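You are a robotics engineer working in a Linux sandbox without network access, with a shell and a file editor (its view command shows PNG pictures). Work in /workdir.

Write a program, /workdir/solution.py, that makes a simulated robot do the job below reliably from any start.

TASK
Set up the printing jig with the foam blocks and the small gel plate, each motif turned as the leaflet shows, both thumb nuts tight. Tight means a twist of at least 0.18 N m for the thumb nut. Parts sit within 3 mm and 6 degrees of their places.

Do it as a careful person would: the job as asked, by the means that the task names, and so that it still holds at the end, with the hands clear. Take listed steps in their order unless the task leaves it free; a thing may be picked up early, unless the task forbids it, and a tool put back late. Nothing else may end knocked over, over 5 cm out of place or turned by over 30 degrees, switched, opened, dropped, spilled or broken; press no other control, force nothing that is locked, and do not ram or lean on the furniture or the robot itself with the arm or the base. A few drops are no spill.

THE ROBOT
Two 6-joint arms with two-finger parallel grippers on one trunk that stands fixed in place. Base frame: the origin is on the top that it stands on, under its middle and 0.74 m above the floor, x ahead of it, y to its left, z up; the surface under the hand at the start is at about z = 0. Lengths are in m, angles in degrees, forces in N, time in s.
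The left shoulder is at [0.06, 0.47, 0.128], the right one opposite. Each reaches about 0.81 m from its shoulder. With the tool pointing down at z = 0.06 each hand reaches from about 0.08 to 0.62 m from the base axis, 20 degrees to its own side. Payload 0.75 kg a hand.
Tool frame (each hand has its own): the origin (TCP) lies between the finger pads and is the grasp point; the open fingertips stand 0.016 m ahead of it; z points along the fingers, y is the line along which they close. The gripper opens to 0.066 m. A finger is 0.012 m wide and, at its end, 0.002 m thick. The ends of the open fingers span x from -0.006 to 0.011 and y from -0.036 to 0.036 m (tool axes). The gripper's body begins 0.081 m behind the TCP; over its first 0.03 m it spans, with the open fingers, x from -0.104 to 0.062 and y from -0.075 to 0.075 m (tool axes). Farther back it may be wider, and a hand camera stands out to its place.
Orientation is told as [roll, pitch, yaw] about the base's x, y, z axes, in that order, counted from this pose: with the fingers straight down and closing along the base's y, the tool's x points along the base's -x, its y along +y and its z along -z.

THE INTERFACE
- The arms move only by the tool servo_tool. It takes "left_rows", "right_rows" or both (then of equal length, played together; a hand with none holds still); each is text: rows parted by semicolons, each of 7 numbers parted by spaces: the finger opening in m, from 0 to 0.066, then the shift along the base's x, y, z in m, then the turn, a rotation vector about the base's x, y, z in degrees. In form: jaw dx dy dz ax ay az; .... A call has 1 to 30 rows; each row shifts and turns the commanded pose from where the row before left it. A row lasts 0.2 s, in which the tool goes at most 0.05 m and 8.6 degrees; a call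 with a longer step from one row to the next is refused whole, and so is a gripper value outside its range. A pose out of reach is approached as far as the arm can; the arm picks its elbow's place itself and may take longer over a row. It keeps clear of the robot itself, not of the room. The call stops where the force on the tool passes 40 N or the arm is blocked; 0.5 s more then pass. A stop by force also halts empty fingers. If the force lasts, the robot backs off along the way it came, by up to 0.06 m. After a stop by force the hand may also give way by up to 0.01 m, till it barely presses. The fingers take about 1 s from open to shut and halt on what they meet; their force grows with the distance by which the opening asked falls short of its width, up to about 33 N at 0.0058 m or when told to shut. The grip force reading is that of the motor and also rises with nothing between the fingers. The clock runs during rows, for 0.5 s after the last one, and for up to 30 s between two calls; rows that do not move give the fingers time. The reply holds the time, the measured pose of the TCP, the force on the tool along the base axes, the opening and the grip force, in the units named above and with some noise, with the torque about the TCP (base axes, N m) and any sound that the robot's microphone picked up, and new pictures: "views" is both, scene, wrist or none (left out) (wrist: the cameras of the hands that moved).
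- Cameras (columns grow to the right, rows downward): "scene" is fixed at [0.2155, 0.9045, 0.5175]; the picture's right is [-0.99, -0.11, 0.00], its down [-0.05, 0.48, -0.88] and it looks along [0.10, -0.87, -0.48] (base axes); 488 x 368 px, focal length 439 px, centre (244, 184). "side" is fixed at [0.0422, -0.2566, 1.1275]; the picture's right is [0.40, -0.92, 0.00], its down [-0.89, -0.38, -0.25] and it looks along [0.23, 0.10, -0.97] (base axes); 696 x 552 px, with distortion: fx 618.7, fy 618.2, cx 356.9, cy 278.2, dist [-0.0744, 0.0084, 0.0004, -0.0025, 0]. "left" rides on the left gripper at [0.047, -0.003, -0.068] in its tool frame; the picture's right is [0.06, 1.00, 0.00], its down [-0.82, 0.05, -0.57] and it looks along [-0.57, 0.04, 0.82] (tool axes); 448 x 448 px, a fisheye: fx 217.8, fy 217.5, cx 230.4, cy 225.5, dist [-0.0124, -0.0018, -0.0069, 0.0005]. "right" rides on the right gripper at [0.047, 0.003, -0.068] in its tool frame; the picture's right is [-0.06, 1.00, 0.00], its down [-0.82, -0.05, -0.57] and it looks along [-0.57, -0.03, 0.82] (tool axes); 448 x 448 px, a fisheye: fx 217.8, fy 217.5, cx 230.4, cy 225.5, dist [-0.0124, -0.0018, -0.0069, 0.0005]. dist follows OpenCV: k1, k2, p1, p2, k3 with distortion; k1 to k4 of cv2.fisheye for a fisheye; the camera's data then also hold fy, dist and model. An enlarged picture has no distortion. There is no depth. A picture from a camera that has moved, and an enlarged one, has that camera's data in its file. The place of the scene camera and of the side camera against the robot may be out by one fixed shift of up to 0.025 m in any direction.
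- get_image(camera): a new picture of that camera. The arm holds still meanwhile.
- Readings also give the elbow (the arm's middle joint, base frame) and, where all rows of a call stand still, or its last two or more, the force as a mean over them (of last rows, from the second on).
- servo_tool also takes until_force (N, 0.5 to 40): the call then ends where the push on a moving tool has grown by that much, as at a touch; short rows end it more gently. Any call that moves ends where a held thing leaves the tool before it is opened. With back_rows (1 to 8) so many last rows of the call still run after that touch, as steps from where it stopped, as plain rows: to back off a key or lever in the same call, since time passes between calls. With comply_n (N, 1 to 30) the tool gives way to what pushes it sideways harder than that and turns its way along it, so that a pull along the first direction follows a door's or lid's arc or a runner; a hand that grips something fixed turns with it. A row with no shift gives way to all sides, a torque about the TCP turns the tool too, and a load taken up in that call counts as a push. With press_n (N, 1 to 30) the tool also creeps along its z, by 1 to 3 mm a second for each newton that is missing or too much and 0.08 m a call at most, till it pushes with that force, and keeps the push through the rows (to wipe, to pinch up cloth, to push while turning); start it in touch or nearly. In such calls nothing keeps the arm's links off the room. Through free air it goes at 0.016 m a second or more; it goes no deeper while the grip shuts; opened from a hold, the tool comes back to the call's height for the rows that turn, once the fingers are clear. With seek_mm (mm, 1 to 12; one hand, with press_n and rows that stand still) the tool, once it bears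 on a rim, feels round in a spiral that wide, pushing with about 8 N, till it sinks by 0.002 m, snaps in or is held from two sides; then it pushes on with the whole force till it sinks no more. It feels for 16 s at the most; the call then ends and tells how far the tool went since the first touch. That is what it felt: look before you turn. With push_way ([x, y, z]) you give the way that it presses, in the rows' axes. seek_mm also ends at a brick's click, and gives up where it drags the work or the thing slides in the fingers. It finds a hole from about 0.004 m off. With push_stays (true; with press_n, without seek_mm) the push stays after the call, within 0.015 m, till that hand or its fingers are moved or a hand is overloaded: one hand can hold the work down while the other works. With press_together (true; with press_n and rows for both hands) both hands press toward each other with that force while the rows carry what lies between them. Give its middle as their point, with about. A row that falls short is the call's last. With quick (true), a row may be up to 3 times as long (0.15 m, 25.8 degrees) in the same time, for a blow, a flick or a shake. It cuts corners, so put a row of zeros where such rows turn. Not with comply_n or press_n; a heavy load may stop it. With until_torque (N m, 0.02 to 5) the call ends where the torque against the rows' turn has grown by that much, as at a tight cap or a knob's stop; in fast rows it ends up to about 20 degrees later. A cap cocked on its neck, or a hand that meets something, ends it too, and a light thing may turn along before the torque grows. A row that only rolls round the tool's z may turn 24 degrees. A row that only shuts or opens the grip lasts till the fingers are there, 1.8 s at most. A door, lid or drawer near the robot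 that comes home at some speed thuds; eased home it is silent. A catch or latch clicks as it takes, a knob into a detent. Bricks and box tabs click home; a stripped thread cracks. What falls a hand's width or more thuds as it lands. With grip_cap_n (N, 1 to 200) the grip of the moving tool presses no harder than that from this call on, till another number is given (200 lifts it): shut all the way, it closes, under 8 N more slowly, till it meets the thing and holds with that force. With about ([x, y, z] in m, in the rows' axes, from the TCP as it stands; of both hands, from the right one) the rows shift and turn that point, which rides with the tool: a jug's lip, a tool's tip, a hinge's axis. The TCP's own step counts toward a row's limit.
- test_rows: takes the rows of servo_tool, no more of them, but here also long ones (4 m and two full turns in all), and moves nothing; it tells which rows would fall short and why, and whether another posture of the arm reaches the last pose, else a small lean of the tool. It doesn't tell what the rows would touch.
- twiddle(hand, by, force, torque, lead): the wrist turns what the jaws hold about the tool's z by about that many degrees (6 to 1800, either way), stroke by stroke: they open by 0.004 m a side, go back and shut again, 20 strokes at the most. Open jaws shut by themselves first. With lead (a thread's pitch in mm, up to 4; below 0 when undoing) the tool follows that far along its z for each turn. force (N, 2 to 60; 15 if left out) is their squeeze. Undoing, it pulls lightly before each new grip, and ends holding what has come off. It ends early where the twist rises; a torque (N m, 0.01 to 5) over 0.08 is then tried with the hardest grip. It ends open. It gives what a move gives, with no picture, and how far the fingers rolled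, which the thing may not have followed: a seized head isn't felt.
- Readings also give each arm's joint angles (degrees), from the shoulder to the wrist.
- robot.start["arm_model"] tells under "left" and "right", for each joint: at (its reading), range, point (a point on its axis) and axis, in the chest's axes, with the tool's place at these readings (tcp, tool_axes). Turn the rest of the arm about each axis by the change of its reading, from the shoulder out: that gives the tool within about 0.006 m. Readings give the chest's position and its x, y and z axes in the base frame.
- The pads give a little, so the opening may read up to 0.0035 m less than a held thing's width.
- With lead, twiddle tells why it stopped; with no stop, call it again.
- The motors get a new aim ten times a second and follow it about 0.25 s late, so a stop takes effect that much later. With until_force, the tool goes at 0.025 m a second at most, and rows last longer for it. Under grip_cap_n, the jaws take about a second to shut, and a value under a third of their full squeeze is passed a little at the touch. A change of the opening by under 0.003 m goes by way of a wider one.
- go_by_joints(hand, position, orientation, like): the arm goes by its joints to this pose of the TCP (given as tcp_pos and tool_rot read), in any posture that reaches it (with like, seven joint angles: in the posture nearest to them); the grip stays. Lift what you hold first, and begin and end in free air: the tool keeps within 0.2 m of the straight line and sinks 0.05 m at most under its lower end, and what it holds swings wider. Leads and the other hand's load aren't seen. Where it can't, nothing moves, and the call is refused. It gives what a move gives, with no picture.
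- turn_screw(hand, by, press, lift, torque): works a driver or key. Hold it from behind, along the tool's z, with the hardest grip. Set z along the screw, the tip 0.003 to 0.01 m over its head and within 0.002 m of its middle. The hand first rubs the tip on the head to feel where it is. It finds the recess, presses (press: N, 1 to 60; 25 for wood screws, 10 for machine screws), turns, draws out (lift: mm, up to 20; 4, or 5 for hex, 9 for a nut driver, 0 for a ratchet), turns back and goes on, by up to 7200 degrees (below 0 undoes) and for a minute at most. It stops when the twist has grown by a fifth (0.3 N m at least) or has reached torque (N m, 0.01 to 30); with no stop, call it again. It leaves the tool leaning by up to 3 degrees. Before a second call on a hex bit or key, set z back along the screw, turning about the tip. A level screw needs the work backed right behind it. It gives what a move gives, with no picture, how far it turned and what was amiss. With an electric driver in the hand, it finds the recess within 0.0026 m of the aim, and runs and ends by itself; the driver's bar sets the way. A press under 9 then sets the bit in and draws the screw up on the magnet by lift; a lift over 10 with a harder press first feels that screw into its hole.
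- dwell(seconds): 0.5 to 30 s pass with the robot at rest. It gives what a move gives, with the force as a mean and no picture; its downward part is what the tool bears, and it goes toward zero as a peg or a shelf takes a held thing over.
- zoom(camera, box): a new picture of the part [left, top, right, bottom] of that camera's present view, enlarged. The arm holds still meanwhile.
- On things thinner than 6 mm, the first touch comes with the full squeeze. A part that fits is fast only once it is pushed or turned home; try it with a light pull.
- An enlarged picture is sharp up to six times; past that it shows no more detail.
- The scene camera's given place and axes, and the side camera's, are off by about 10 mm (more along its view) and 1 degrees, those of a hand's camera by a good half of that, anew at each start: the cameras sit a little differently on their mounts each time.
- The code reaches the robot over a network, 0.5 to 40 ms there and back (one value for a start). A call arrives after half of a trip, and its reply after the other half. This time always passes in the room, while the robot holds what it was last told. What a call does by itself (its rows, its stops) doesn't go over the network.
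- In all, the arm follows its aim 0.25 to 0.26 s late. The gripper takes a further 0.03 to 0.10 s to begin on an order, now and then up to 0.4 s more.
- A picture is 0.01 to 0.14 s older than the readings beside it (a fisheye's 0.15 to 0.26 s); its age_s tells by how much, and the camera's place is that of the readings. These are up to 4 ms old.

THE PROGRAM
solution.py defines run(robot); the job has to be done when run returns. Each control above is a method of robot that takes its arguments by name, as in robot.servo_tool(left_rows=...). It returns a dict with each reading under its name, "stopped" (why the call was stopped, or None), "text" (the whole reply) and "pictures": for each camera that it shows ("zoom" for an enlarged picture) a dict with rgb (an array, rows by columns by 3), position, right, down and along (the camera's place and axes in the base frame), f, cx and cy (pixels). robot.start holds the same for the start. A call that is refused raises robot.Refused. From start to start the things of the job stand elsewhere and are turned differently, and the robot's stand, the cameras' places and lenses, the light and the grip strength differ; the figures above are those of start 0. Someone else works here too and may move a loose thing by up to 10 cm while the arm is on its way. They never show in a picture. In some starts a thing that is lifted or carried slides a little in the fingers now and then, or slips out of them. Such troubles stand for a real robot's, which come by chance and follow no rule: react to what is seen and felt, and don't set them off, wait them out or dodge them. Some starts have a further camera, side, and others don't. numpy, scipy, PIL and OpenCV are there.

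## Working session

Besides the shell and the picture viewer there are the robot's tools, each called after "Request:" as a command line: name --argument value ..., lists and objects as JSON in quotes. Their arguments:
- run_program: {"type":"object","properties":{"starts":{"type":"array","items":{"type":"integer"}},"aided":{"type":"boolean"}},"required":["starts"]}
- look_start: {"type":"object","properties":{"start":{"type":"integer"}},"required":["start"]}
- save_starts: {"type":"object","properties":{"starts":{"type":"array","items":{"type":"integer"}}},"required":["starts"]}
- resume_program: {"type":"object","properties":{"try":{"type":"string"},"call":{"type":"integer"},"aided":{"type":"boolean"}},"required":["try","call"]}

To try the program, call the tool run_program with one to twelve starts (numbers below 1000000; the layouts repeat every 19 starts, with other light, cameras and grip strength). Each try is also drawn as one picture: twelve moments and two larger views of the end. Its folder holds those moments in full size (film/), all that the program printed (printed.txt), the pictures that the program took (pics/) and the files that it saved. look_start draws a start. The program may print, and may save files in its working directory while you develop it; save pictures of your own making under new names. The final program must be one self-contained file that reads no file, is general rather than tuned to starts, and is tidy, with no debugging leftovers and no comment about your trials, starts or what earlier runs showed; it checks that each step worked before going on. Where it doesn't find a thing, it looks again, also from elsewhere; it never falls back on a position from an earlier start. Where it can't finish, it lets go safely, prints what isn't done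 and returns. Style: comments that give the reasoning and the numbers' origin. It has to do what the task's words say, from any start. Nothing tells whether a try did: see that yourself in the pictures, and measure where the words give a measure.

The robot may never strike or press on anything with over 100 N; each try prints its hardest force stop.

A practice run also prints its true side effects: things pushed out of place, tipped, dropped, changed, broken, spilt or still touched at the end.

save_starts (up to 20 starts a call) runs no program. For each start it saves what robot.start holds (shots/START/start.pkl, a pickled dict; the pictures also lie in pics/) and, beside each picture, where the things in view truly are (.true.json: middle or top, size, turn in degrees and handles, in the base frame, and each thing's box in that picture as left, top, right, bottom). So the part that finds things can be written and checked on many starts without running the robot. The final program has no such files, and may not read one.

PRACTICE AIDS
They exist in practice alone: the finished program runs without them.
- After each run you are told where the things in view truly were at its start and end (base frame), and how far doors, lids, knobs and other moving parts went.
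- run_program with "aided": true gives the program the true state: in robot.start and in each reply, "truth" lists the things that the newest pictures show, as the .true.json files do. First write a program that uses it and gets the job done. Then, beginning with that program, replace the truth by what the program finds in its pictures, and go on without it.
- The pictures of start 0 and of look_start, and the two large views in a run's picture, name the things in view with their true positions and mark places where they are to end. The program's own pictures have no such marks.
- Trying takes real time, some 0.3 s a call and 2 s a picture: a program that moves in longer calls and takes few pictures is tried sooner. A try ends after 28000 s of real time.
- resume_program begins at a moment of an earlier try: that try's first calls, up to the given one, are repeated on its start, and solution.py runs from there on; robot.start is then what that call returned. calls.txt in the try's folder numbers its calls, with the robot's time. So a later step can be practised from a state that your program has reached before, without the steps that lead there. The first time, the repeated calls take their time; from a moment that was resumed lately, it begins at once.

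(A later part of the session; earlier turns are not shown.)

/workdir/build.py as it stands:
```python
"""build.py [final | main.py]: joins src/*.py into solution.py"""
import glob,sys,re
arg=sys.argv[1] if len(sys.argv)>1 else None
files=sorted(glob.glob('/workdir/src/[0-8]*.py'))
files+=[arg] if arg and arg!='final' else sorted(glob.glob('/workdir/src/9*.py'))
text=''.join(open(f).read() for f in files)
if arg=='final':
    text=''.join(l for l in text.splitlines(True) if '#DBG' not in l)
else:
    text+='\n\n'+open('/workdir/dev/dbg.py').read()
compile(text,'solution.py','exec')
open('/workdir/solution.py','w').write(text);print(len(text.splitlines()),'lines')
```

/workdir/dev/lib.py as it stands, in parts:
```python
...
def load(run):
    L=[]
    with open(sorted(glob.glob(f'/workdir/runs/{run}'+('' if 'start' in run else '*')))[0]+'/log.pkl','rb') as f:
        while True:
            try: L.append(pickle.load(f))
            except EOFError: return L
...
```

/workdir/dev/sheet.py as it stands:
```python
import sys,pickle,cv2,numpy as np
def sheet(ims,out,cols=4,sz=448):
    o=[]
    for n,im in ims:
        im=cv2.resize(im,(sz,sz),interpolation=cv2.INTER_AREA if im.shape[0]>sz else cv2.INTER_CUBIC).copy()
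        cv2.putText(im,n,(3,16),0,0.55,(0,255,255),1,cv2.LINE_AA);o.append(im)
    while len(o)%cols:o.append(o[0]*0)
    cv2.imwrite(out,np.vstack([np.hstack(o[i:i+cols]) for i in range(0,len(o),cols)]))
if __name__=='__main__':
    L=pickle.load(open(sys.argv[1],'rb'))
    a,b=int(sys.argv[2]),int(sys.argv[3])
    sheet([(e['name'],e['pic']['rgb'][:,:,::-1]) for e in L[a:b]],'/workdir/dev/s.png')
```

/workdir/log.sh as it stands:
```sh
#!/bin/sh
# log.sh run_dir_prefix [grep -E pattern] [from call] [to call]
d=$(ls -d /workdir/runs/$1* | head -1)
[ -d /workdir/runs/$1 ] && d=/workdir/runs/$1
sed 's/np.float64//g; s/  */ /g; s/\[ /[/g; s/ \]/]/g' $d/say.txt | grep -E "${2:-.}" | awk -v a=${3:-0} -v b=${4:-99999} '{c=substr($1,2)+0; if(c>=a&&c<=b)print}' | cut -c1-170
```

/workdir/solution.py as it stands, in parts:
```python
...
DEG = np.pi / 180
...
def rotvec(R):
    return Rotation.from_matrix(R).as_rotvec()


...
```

View /workdir/dev/s.png

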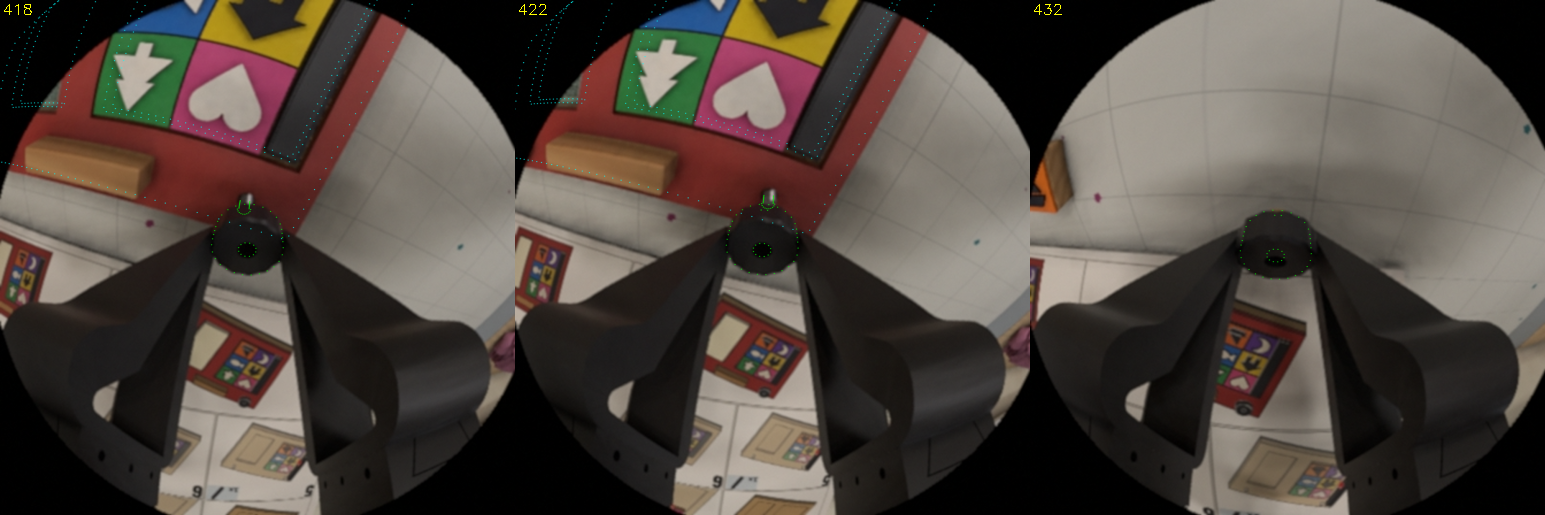

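```bash
cd /workdir; ./log.sh 031_start56 '.' 205 400 | grep -v 'settle\|doubt\|grip' | cut -c1-140 | tail -32; sed -n 425,432p runs/031_start56/calls.txt; ls runs/031_start56/film; python3 - <<'E'
import cv2,numpy as np,glob
fs=sorted(glob.glob('/workdir/runs/031_start56/film/*.png'))
a=[cv2.imread(f) for f in fs[7:11]]
a=[cv2.resize(x[130:330,130:450],None,fx=2.2,fy=2.2,interpolation=cv2.INTER_CUBIC) for x in a]
cv2.imwrite('/workdir/dev/s.png',np.vstack([np.hstack(a[:2]),np.hstack(a[2:])]));print(fs[7:11])
E
```

```text
[213 453s p52] at [0. 0. 26.] -> [-0.71 -1.96 23.59] [-0.23 -0.53 0.21] drop 0.00
[214 454s p52] at [0. 0. 19.] -> [-2.79 -0. 23.74] [0.15 0.07 0.02] drop 0.00
[215 456s p52] at [0. 0. 8.] -> [-3.24 0.96 16.56] [0.33 0.38 -0.17] drop 0.00
[216 458s p52] at [0. 0. -6.] -> [-5.32 2.91 14.98] [1.28 1.5 -0.34] drop 0.00
[216 458s p52] wiggle 14.98
[217 462s p52] wiggle 15.86
[218 466s p52] wiggle 8.72
[222 472s p53] PLACED frame [0.03 -0.39 0.9] [0.42 0.58 0.2]
[222 472s p53] plan nut ('right', 0, 0, 8) 3.50 True
[224 477s p54] seen nut [0.75 0.65 -0.03] [0.58 0.43 -1.43] tilt 0.00 z 21.36 0.04
[232 493s p55] hold nut 31 0.71 [-0.03 0.47 -0.01] [0.69 -1.31 -0.73] tip in part [-1.16 1.31 -6.38] w 24.20
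[232 493s p55] stud 27 0.57 [-0.45 -0.32 0.01]
[244 508s p55] turn 168 M 0.133 net 0.043 q5 0.58 [-0.31 0.26 3.14] 24.30
[251 516s p55] ON STUD -0.70 0 [-0.63 -0.01 13.59] [-0.71 -1.84 3.74] [-0.47 -1.84 2.81]
[252 517s p55] pull 0.20 w 24.30
[255 521s p55] screw ('right', 0, 0, 8) 332
[258 534s p56] NUT 44 0.81 [0.27 -0.16 3.42] [0.24 -0.02] expected 2.80
[269 549s p56] turn 168 M 0.123 net 0.014 q5 1.19 [-1.35 0.33 2.48] 24.30
[281 572s p57] NUT 44 0.76 [0.01 0.24 3.06] [0.19 -0.] expected 2.50
[292 586s p57] turn 168 M 0.137 net 0.030 q5 1.01 [-0.58 -0.47 3.65] 24.40
[304 609s p58] NUT 44 0.74 [0.01 0.08 2.42] [0.18 -0.02] expected 2.14
[318 626s p58] turn 168 M 0.145 net 0.040 q5 1.11 [-1.23 0.39 0.72] 24.00
[330 648s p59] NUT 44 0.77 [0.01 0.21 1.65] [0.29 0.] expected 1.50
[343 664s p59] turn 168 M 0.110 net 0.002 q5 1.36 [-1.05 0.2 1.85] 23.60
[355 687s p60] NUT 44 0.73 [-0.11 0.19 0.59] [0.32 0.05] expected 0.73
[366 702s p60] turn 168 M 0.077 net -0.032 q5 1.16 [-1.82 0.68 -0.05] 23.60
[378 724s p61] NUT 44 0.75 [0.12 0.01 -0.71] [0.26 -0.18] expected 0.00
[392 742s p61] turn 168 M 0.101 net -0.008 q5 1.13 [-0.76 -0.47 -1.49] 23.50
[394 744s p61] turn 216 M 0.382 net 0.273 q5 48.42 [-1.04 0.01 -1.34] 23.50
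[395 745s p61] turn 220 M 0.475 net 0.365 q5 52.22 [-0.97 0.04 -1.44] 23.50
[399 752s p62] NUT 44 0.71 [-0.29 0.17 -0.3] [0.12 -0.1] expected 0.00
[399 752s p62] plan other nut ('right', 0, 0, 8) 69.50 [240. 20. 22.]
425 803.3 s servo_tool
426 804.4 s servo_tool
427 805.7 s servo_tool
428 806.8 s servo_tool
429 808.4 s servo_tool
430 809.5 s servo_tool
431 812.1 s servo_tool
432 812.1 s get_image
00_0s.png
01_47s.png
02_109s.png
03_193s.png
04_310s.png
05_440s.png
06_682s.png
07_938s.png
08_1154s.png
09_1350s.png
10_1663s.png
11_1904s.png
['/workdir/runs/031_start56/film/07_938s.png', '/workdir/runs/031_start56/film/08_1154s.png', '/workdir/runs/031_start56/film/09_1350s.png', '/workdir/runs/031_start56/film/10_1663s.png']
```

View /workdir/dev/s.png

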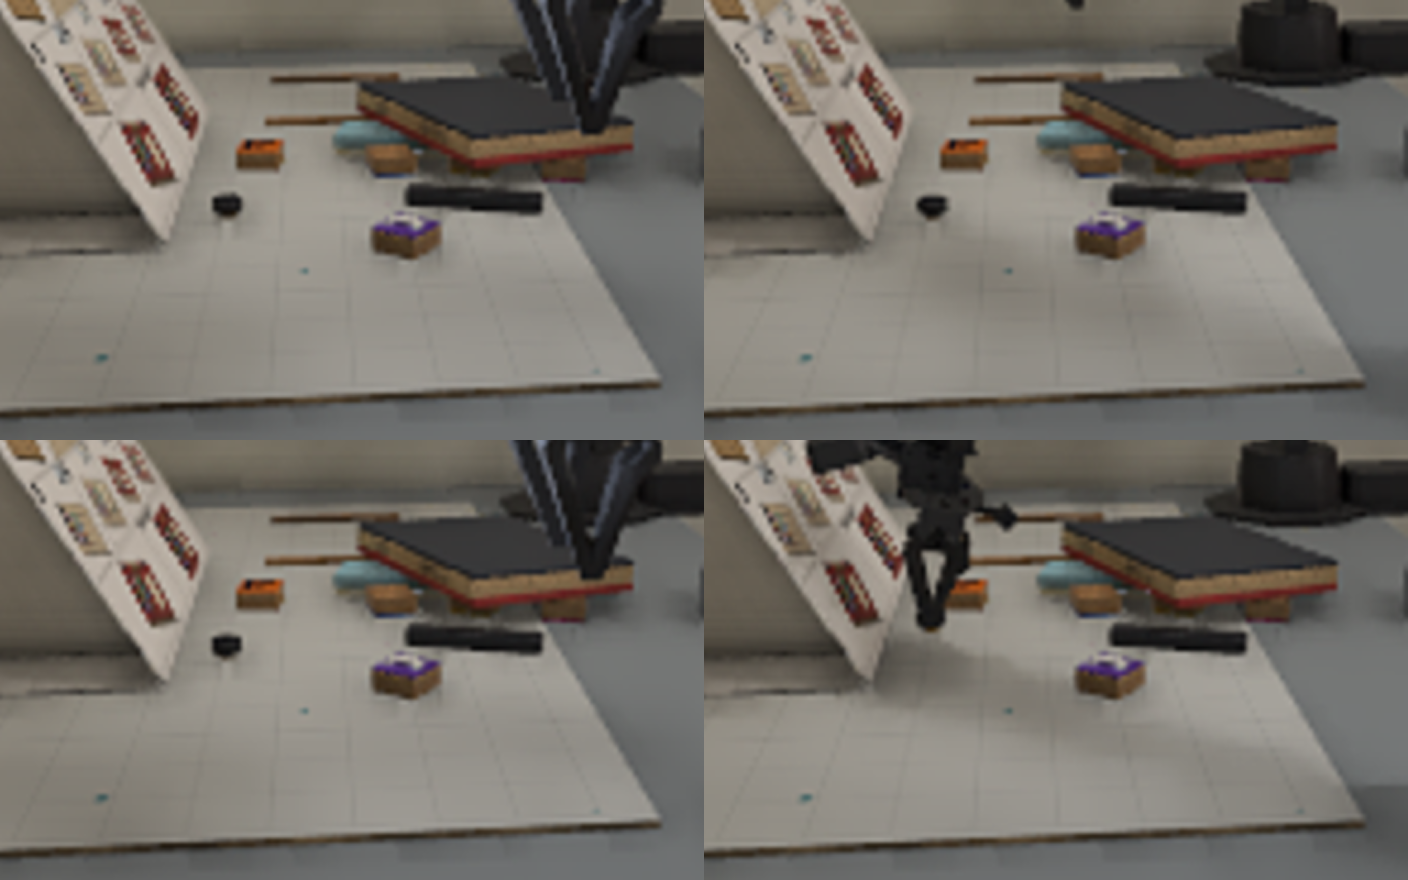

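```bash
cd /workdir; cp solution.py dev/solution_031.py; cat > dev/t17.py <<'E'
import sys
exec(open('/workdir/dev/lib.py').read())
L=[e for e in load('031_start56') if e[0]=='rows' and 426<=e[2]<=429]
out=[]
for a,b in zip(L,L[1:]):
    A,B=a[5],b[5];n=b[4]
    step=np.r_[B[:3,3]-A[:3,3],rotvec(B[:3,:3]@A[:3,:3].T)/DEG]/n
    out.append(' '.join(f'{v:.5f}' for v in np.r_[0,step]));print(b[2],n,out[-1])
open('/workdir/solution.py','w').write(f'''
def run(robot):
    def show(r):
        print(r['clock'], r['stopped'], r['left_tcp_pos'], r['left_tool_rot'], r['left_ft_force'], r['left_moment'], r['left_grip_width'], [l for l in r['text'].splitlines() if 'heard' in l])
        for t in r.get('truth', []):
            if 'nut' in t['name'] or 'jig' in t['name'] or 'frame' in t['name']: print('   ', t)
    show(robot.get_image(camera='left')) if 0 else None
    show(robot.start)
    for k in range(6):
        show(robot.servo_tool(left_rows='{out[-1]}', views='wrist'))
''')
E
python3 dev/t17.py; cat /tmp/ksim1.txt | grep -c FAIL; tail -1 /tmp/ksim1.txt | cut -c1-100
```

```text
427 4 0.00000 -0.00014 0.00024 -0.00243 0.08373 0.04884 -0.01480
428 3 0.00000 0.00138 0.00066 -0.00016 0.26299 0.02116 -8.06474
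429 3 0.00000 -0.00007 -0.00046 -0.00016 0.25160 -0.01192 -8.02533
31
188 ok ['r0:332', 'l0:332'] room 5 elbow 16 relays 1 19s 1 ['[ 56.5   47.55  16.08   0.03 117.23  56
```

Request:
resume_program --try "031_start56" --call 428 --aided true

```text
start 56: the program ran to its end; ended at 811 s after 6 calls; force stops 0; side effects: none; picture: runs/032_start56/film.png
truly, at the start (base frame, m): printing jig middle [0.364, -0.048, 0.025], turned -90.0 degrees; pink heart block middle [0.343, 0.385, 0.017], turned -86.0 degrees; green tree block middle [0.36, 0.229, 0.017], turned 119.0 degrees; yellow house block middle [0.451, 0.466, 0.011], turned 52.0 degrees; blue fish block middle [0.439, 0.116, 0.017], turned -80.0 degrees; purple moon block middle [0.538, 0.232, 0.017], turned 151.0 degrees; orange boat block middle [0.119, 0.038, 0.011], turned -112.0 degrees; black lock bar middle [0.511, 0.322, 0.016], turned 59.0 degrees; small gel plate middle [0.332, 0.299, 0.017], turned 93.0 degrees; red paper frame middle [0.514, -0.446, 0.024], turned 44.0 degrees; thumb nut middle [0.253, -0.412, 0.014], turned 168.0 degrees; thumb nut middle [0.253, -0.324, 0.014], turned 169.0 degrees; white work board middle [0.473, -0.048, 0.007], turned -90.0 degrees; leaflet middle [0.622, -0.048, 0.139], turned -90.0 degrees
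truly, at the end (base frame, m): printing jig middle [0.367, -0.047, 0.025], turned -89.0 degrees; pink heart block middle [0.395, 0.011, 0.029], turned -89.0 degrees; green tree block middle [0.396, -0.029, 0.029], turned -89.0 degrees; yellow house block middle [0.356, 0.011, 0.029], turned -89.0 degrees; blue fish block middle [0.356, -0.029, 0.029], turned -89.0 degrees; purple moon block middle [0.316, 0.011, 0.029], turned -90.0 degrees; orange boat block middle [0.316, -0.029, 0.029], turned -90.0 degrees; black lock bar middle [0.354, 0.039, 0.028], turned 91.0 degrees; small gel plate middle [0.356, -0.106, 0.029], turned -89.0 degrees; red paper frame middle [0.369, -0.048, 0.05], turned -90.0 degrees; thumb nut middle [0.439, -0.126, 0.046], turned -4.0 degrees; thumb nut middle [0.255, -0.319, 0.014], turned 140.0 degrees; white work board middle [0.473, -0.048, 0.007], turned -90.0 degrees; leaflet middle [0.622, -0.048, 0.139], turned -90.0 degrees; easel base middle [0.428, -0.048, -0.34], turned -90.0 degrees; easel upright middle [0.388, 0.12, -0.349], turned -90.0 degrees
name': 'red paper frame', 'centre': [0.369, -0.048, 0.05], 'size': [0.22, 0.182, 0.026], 'yaw': -90.0, 'tilt': 5, 'foot_top_z': [0.028, 0.073]}
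    {'name': 'thumb nut', 'centre': [0.439, -0.126, 0.046], 'size': [0.026, 0.024, 0.016], 'yaw': -4.0, 'tilt': 0, 'foot_top_z': [0.038, 0.055]}
    {'name': 'thumb nut', 'centre': [0.255, -0.319, 0.014], 'size': [0.026, 0.024, 0.016], 'yaw': 140.0, 'tilt': 0, 'foot_top_z': [0.006, 0.022]}
809.7 None [0.4393, 0.0273, 0.0682] [1.6, -7.6, -39.7] [10.1, -12.9, 0.8] [0.09, 0.0, 0.11] 0.0 []
    {'name': 'printing jig', 'centre': [0.367, -0.047, 0.025], 'size': [0.22, 0.182, 0.038], 'yaw': -89.0, 'tilt': 0, 'foot_top_z': [0.006, 0.044]}
    {'name': 'red paper frame', 'centre': [0.369, -0.048, 0.05], 'size': [0.22, 0.182, 0.026], 'yaw': -90.0, 'tilt': 5, 'foot_top_z': [0.028, 0.073]}
    {'name': 'thumb nut', 'centre': [0.439, -0.126, 0.046], 'size': [0.026, 0.024, 0.016], 'yaw': -4.0, 'tilt': 0, 'foot_top_z': [0.038, 0.055]}
    {'name': 'thumb nut', 'centre': [0.255, -0.319, 0.014], 'size': [0.026, 0.024, 0.016], 'yaw': 140.0, 'tilt': 0, 'foot_top_z': [0.006, 0.022]}
810.5 None [0.4392, 0.0267, 0.0682] [1.3, -7.4, -47.9] [9.6, -11.6, 2.2] [0.11, 0.04, 0.03] 0.0 []
    {'name': 'printing jig', 'centre': [0.367, -0.047, 0.025], 'size': [0.22, 0.182, 0.038], 'yaw': -89.0, 'tilt': 0, 'foot_top_z': [0.006, 0.044]}
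    {'name': 'red paper frame', 'centre': [0.369, -0.048, 0.05], 'size': [0.22, 0.182, 0.026], 'yaw': -90.0, 'tilt': 5, 'foot_top_z': [0.028, 0.073]}
    {'name': 'thumb nut', 'centre': [0.439, -0.126, 0.046], 'size': [0.026, 0.024, 0.016], 'yaw': -4.0, 'tilt': 0, 'foot_top_z': [0.038, 0.055]}
    {'name': 'thumb nut', 'centre': [0.255, -0.319, 0.014], 'size': [0.026, 0.024, 0.016], 'yaw': 140.0, 'tilt': 0, 'foot_top_z': [0.006, 0.022]}
811.4 None [0.4384, 0.0265, 0.0682] [1.1, -7.4, -55.9] [6.5, -10.0, 1.2] [0.04, -0.01, 0.07] 0.0 []
    {'name': 'printing jig', 'centre': [0.367, -0.047, 0.025], 'size': [0.22, 0.182, 0.038], 'yaw': -89.0, 'tilt': 0, 'foot_top_z': [0.006, 0.044]}
    {'name': 'red paper frame', 'centre': [0.369, -0.048, 0.05], 'size': [0.22, 0.182, 0.026], 'yaw': -90.0, 'tilt': 5, 'foot_top_z': [0.028, 0.073]}
    {'name': 'thumb nut', 'centre': [0.439, -0.126, 0.046], 'size': [0.026, 0.024, 0.016], 'yaw': -4.0, 'tilt': 0, 'foot_top_z': [0.038, 0.055]}
    {'name': 'thumb nut', 'centre': [0.255, -0.319, 0.014], 'size': [0.026, 0.024, 0.016], 'yaw': 140.0, 'tilt': 0, 'foot_top_z': [0.006, 0.022]}
```

```bash
cd /workdir && python3 build.py && wc -l src/* solution.py && cat src/10_geom* src/15_setback* src/20_shapes*
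```

```text
1857 lines
    93 src/10_geom.py
     4 src/15_setback.py
   183 src/20_shapes.py
   227 src/30_vision.py
   227 src/40_arm.py
   127 src/50_parts.py
    34 src/55_calib.py
   111 src/60_scene.py
   169 src/65_plan.py
   260 src/70_moves.py
   333 src/75_fitting.py
    18 src/90_main.py
  1857 solution.py
  3643 total
import copy
from contextlib import suppress
from itertools import islice

import cv2
import numpy as np
from scipy.optimize import least_squares
from scipy.spatial.transform import Rotation

MM = 1e-3
DEG = np.pi / 180
UP = np.array([0.0, 0.0, 1.0])


# ---------------------------------------------------------------- rigid motions

def pose(R=None, p=(0, 0, 0)):
    T = np.eye(4)
    if R is not None:
        T[:3, :3] = R
    T[:3, 3] = p
    return T


def shift(x=0.0, y=0.0, z=0.0):
    return pose(None, (x, y, z))


def raised(T, height):
    return shift(z=height) @ T


def rx(a):
    c, s = np.cos(a), np.sin(a)
    return np.array([[1, 0, 0], [0, c, -s], [0, s, c]])


def ry(a):
    c, s = np.cos(a), np.sin(a)
    return np.array([[c, 0, s], [0, 1, 0], [-s, 0, c]])


def rz(a):
    c, s = np.cos(a), np.sin(a)
    return np.array([[c, -s, 0], [s, c, 0], [0, 0, 1]])


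def inv(T):
    R = T[:3, :3].T
    return pose(R, -R @ T[:3, 3])


def apply(T, P):
    return np.asarray(P) @ T[:3, :3].T + T[:3, 3]


def rotvec(R):
    return Rotation.from_matrix(R).as_rotvec()


def twist(x):
    """The motion with rotation vector x[:3] and shift x[3:]."""
    return pose(cv2.Rodrigues(np.asarray(x[:3], float))[0], x[3:6])


def untwist(T):
    return np.r_[rotvec(T[:3, :3]), T[:3, 3]]


def blend(A, B, s):
    """The pose at share s of the straight way from A to B."""
    return A @ twist(s * untwist(inv(A) @ B))


def yaw_of(T):
    return np.arctan2(T[1, 0], T[0, 0])


def tilt_of(T):
    return np.arccos(np.clip(T[2, 2], -1, 1))


def flat(x, y, z, yaw):
    return pose(rz(yaw), (x, y, z))


def wrap(a, period=2 * np.pi):
    return (a + period / 2) % period - period / 2


def unit(v):
    return v / (np.linalg.norm(v, axis=-1, keepdims=True) + 1e-12)



class Setback(Exception):
    """A step didn't work out; the caller looks again and tries anew."""

# ---------------------------------------------------------------- the parts
# Sizes are in mm, measured once from close pictures of the parts. Each part's frame has z up.
# The jig's has its origin in the middle of its top face, x to the small pocket, y to the studs.

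def rectangle(x0, x1, y0, y1):
    return [(x0, y0), (x1, y0), (x1, y1), (x0, y1)]


def circle(x, y, r, n=24):
    return [(x + r * np.cos(a), y + r * np.sin(a)) for a in np.arange(n) * 2 * np.pi / n]


def mirrored(half):
    """A whole outline from its right half, which runs upward and begins and ends on x = 0."""
    return half + [(-x, y) for x, y in half[-2:0:-1]]


def turned(outline):
    """An outline turned a quarter turn clockwise."""
    return [(y, -x) for x, y in outline]


class Prism:
    """An upright prism, or a hole of that form, as the edges that a camera would see of it.

    Without creases only its silhouette counts; radius is the rounding of its edges. cue names a
    quality of colour (see View.cue) that is greater inside the outline, or outside it if reverse."""

    def __init__(self, corners, bottom, top, step, cue=None, reverse=False, hole=False, creases=False,
                 foot=True, uprights=False, radius=0.0):
        self.corners = np.array(corners, float) * MM
        self.cue, self.sense = cue, -1 if reverse else 1
        self.bottom, self.top, self.radius = bottom * MM, top * MM, radius * MM
        self.hole, self.creases, self.foot, self.uprights = hole, creases, foot, uprights
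        sides = np.roll(self.corners, -1, 0) - self.corners
        counts = np.maximum(1, np.round(np.linalg.norm(sides, axis=1) / (step * MM))).astype(int)
        self.side = np.repeat(np.arange(len(sides)), counts)
        share = np.concatenate([(np.arange(n) + 0.5) / n for n in counts])
        self.xy = self.corners[self.side] + share[:, None] * sides[self.side]
        self.along = np.c_[unit(sides), np.zeros(len(sides))]
        self.normal = np.cross(self.along, UP) * (-1 if hole else 1)
        n = max(2, round((top - bottom) / step))
        self.levels = self.bottom + (self.top - self.bottom) * (np.arange(n) + 0.5) / n

    def moved(self, by):
        new = copy.copy(self)
        new.corners, new.xy = self.corners + by[:2], self.xy + by[:2]
        new.bottom, new.top, new.levels = self.bottom + by[2], self.top + by[2], self.levels + by[2]
        return new

    def edges(self, eye):
        """Points on the edges seen from eye, the edges' directions, and directions out of the outline."""
        facing = ((eye[:2] - self.corners) * self.normal[:, :2]).sum(1) > 0
        rows = []
        for z, way, cap_seen in ((self.top, 1, eye[2] > self.top), (self.bottom, -1, eye[2] < self.bottom)):
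            use = ((facing | cap_seen) if self.creases else (facing != cap_seen))[self.side]
            P = np.c_[self.xy, np.full(len(self.xy), z)]
            if way < 0:
                use &= self.foot
                if self.hole:  # the floor's edge shows only through the opening
                    at_rim = P + (eye - P) * (self.top - z) / max(eye[2] - z, MM)
                    use &= ((at_rim[:, :2] > self.corners.min(0)) & (at_rim[:, :2] < self.corners.max(0))).all(1)
            rows.append(np.c_[P, self.along[self.side], self.normal[self.side] + way * UP][use])
        if self.uprights:
            for i in np.flatnonzero(facing != np.roll(facing, 1)):
                out = self.normal[i] + self.normal[i - 1]
                rows.append([np.r_[self.corners[i], z, UP, out] for z in self.levels])
        P, D, out = np.split(np.vstack(rows), 3, axis=1)
        if self.radius:
            across = unit(np.cross(D, eye - P))
            P = P + self.radius * (across * np.sign((across * out).sum(1, keepdims=True)) - out)
        return P, D, out * (-1 if self.hole else 1)


class Shape:
    """A part: prisms for its edges, and boxes (x0, x1, y0, y1, z0, z1) for its bulk."""

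    def __init__(self, prisms, boxes, clear=False):
        self.prisms, self.cues, self.clear = prisms, [(p.cue, p.sense) for p in prisms], clear
        self.boxes = np.array(boxes, float).reshape(-1, 3, 2) * MM
        self.low, self.high = self.boxes[:, :, 0].min(0), self.boxes[:, :, 1].max(0)

    def joined(self, other, at):
        return Shape(self.prisms + [p.moved(at) for p in other.prisms],
                     np.vstack([self.boxes, other.boxes + at[:, None]]) / MM)

    def edges(self, eye):
        """As Prism.edges, for all that the part doesn't hide itself, with each point's prism."""
        found = [p.edges(eye) for p in self.prisms]
        P, D, out = (np.vstack(a) for a in zip(*found))
        owner = np.repeat(np.arange(len(found)), [len(f[0]) for f in found])
        keep = self.clear | ~self.hides(P, eye, -1.2 * MM)
        return P[keep], D[keep], out[keep], owner[keep]

    def hides(self, P, eye, grown):
        """Which of the points this part, grown by so much, hides from eye (all in its frame)."""
        ray = (eye - P)[:, None]
        ray = np.where(np.abs(ray) < 1e-9, 1e-9, ray)
        a = (self.boxes[:, :, 0] - grown - P[:, None]) / ray
        b = (self.boxes[:, :, 1] + grown - P[:, None]) / ray
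        enter, leave = np.minimum(a, b).max(2), np.maximum(a, b).min(2)
        return ((enter < leave) & (leave > 0) & (enter < 1)).any(1)

    def distance(self, P):
        """Distance of points (in its frame) from the part; negative inside it."""
        d = np.maximum(self.boxes[:, :, 0] - P[:, None], P[:, None] - self.boxes[:, :, 1])
        return (np.linalg.norm(np.maximum(d, 0), axis=2) + np.minimum(d.max(2), 0)).min(1)

    def points(self, step=12 * MM):
        """A grid of points over the part's boxes."""
        return np.vstack([grid(box, step) for box in self.boxes])


def grid(box, step):
    axes = [np.linspace(a, b, int(np.ceil((b - a) / step)) + 1) for a, b in box]
    return np.stack(np.meshgrid(*axes), -1).reshape(-1, 3)


BOARD_Z = 6 * MM             # the work board's top over the table
JIG_Z = BOARD_Z + 22 * MM    # the jig's top
BIG = (-94.8, 1.75, -71.35, 49.4)
SMALL = (30.15, 86.85, -71.35, 49.4)
STUDS = ((-80, 72), (80, 72))
STUD_TOP = 16 * MM
PLATE = 8 * MM               # the frame's thickness

JIG = Shape(
    [Prism(rectangle(-110, 110, -91, 91), -15, 0, 6, creases=True)]
    + [Prism(rectangle(*p), -9, 0, 4, hole=True, creases=True) for p in (BIG, SMALL)],
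    [(-110, 110, -91, 91, -22, -9), (-110, 110, -91, BIG[2], -9, 0), (-110, 110, BIG[3], 91, -9, 0),
     (-110, BIG[0], -91, 91, -9, 0), (BIG[1], SMALL[0], -91, 91, -9, 0), (SMALL[1], 110, -91, 91, -9, 0)]
    + [(x - 3, x + 3, y - 3, y + 3, 0, 16) for x, y in STUDS])
JIG_OUTLINE = Shape([Prism(rectangle(-110, 110, -91, 91), -15, 0, 6, 'wood')], [(-110, 110, -91, 91, -15, 0)])

# The frame's origin is in the middle of its plate's top face; its windows are 2 mm wider than the pockets.
WINDOWS = ((-97.0, 3.6, -73.5, 51.4), (28.0, 88.9, -73.5, 51.4))
FRAME_BOXES = [(-110, 110, -91, -73.5, -8, 0), (-110, 110, 51.4, 91, -8, 0), (-110, -97, -91, 91, -8, 0),
               (3.6, 28, -91, 91, -8, 0), (88.9, 110, -91, 91, -8, 0), (-35, 35, 63, 77, 0, 18)]
FRAME = Shape(
    [Prism(rectangle(-110, 110, -91, 91), -8, 0, 5, creases=True),
     Prism(rectangle(-35, 35, 63, 77), 0, 18, 4, 'frame', reverse=True, radius=0.5)]
    + [Prism(rectangle(*w), -8, 0, 5, hole=True, creases=True) for w in WINDOWS]
    + [Prism(circle(x, y, 3.55, 10), -8, 0, 4, hole=True, creases=True, foot=False) for x, y in STUDS], FRAME_BOXES)
FRAME_OUTLINE = Shape(
    [Prism(rectangle(-110, 110, -91, 91), -8, 0, 6, 'frame')]
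    + [Prism(rectangle(*w), -8, 0, 6, 'frame', reverse=True, hole=True) for w in WINDOWS], FRAME_BOXES)

# The motifs, upright as on the leaflet: black on house and boat, else white.
# A block's origin is in the middle of its coloured sheet.
MOTIFS = {
    'heart': [mirrored([(0, -14.3), (12.8, 0.4), (14.0, 2.6), (14.3, 4.9), (13.2, 9.0), (11.4, 10.7), (9.5, 11.9),
                        (6.8, 12.2), (4.1, 11.5), (1.2, 9.1), (0, 6.9)])],
    'tree': [mirrored([(0, -15.1), (3.1, -15.1), (3.1, -9.1), (14.1, -9.1), (5.2, 2.0), (9.2, 2.0), (0, 15.2)])],
    'house': [mirrored([(0, -4.1), (2.7, -4.1), (2.7, -14.2), (10.3, -14.2), (10.3, 1.1), (15.2, 1.1), (0, 15.2)])],
    'fish': [turned(mirrored([(0, -15.2), (9.1, -15.2), (2.6, -7.1), (6.9, -2.3), (8.1, 0.7), (8.6, 4.9), (8.0, 7.7),
                              (6.5, 10.9), (4.1, 13.6), (0, 16.1)]))],
    'moon': [turned(mirrored([(0, -12.5), (4.7, -11.7), (8.8, -9.7), (11.6, -6.8), (13.5, -3.8), (14.5, 0), (14.6, 3.9),
                              (13.8, 6.8), (12.0, 10.5), (10.4, 6.3), (8.7, 3.3), (5.1, 0.3), (0, -0.8)]))],
    'boat': [[(-9.2, -13.8), (9.2, -13.8), (15.1, -5.9), (-15.1, -5.9)], [(-8.0, -3.9), (11.0, -3.9), (-8.0, 15.1)]],
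}
BLOCKS = {name: Shape([Prism(rectangle(-19.4, 19.4, -19.4, 19.4), -1.8, 0, 2.5, name)]
                      + [Prism(m, 0, 2, 2.5, 'dark', reverse=name not in ('house', 'boat')) for m in motif],
                      [(-20, 20, -20, 20, -20, 0)])
          for name, motif in MOTIFS.items()}

# The bar's origin is in the middle of its top; the gel plate's is on its green carrier, under the clear gel.
BAR = Shape([Prism(rectangle(-7.55, 7.55, -59, 59), -20, 0, 2.5, 'soot', uprights=True, radius=1.5)],
            [(-8, 8, -59, 59, -20, 0)])
GEL = Shape([Prism(rectangle(-27.7, 27.7, -60, 60), -13, 0, 3, 'gel', uprights=True, radius=1.4),
             Prism(rectangle(-27.1, 27.1, -60.2, 60.2), 0, 8.4, 3, foot=False, radius=4.6)],
            [(-28, 28, -60, 60, -13, 8.5)], clear=True)

# The nut's origin is in the middle of its knob's top; the brass collar is below the knob.
NUTS = ('nut', 'other nut')
NUT = Shape([Prism(circle(0, 0, 12.6), -10, 0, 2.5, 'soot', uprights=True),
             Prism(circle(0, 0, 3.2, 12), -16, 0, 2.5, hole=True, creases=True, foot=False),
             Prism(circle(0, 0, 6.5, 16), -16, -10, 2.5, 'brass', uprights=True)],
            [(-12, 12, -7, 7, -10, 0), (-7, 7, -12, 12, -10, 0), (-10, 10, -10, 10, -10, 0), (-5, 5, -5, 5, -16, -10)])

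# The part of a stud that stands out of the frame, seen from the origin of its seated nut.
STUD = Shape([Prism(circle(0, 0, 3, 20), -16, -8, 1, 'frame', reverse=True, foot=False, uprights=True, radius=0.8)],
             [(-2, 2, -2, 2, -16, -8)])
```

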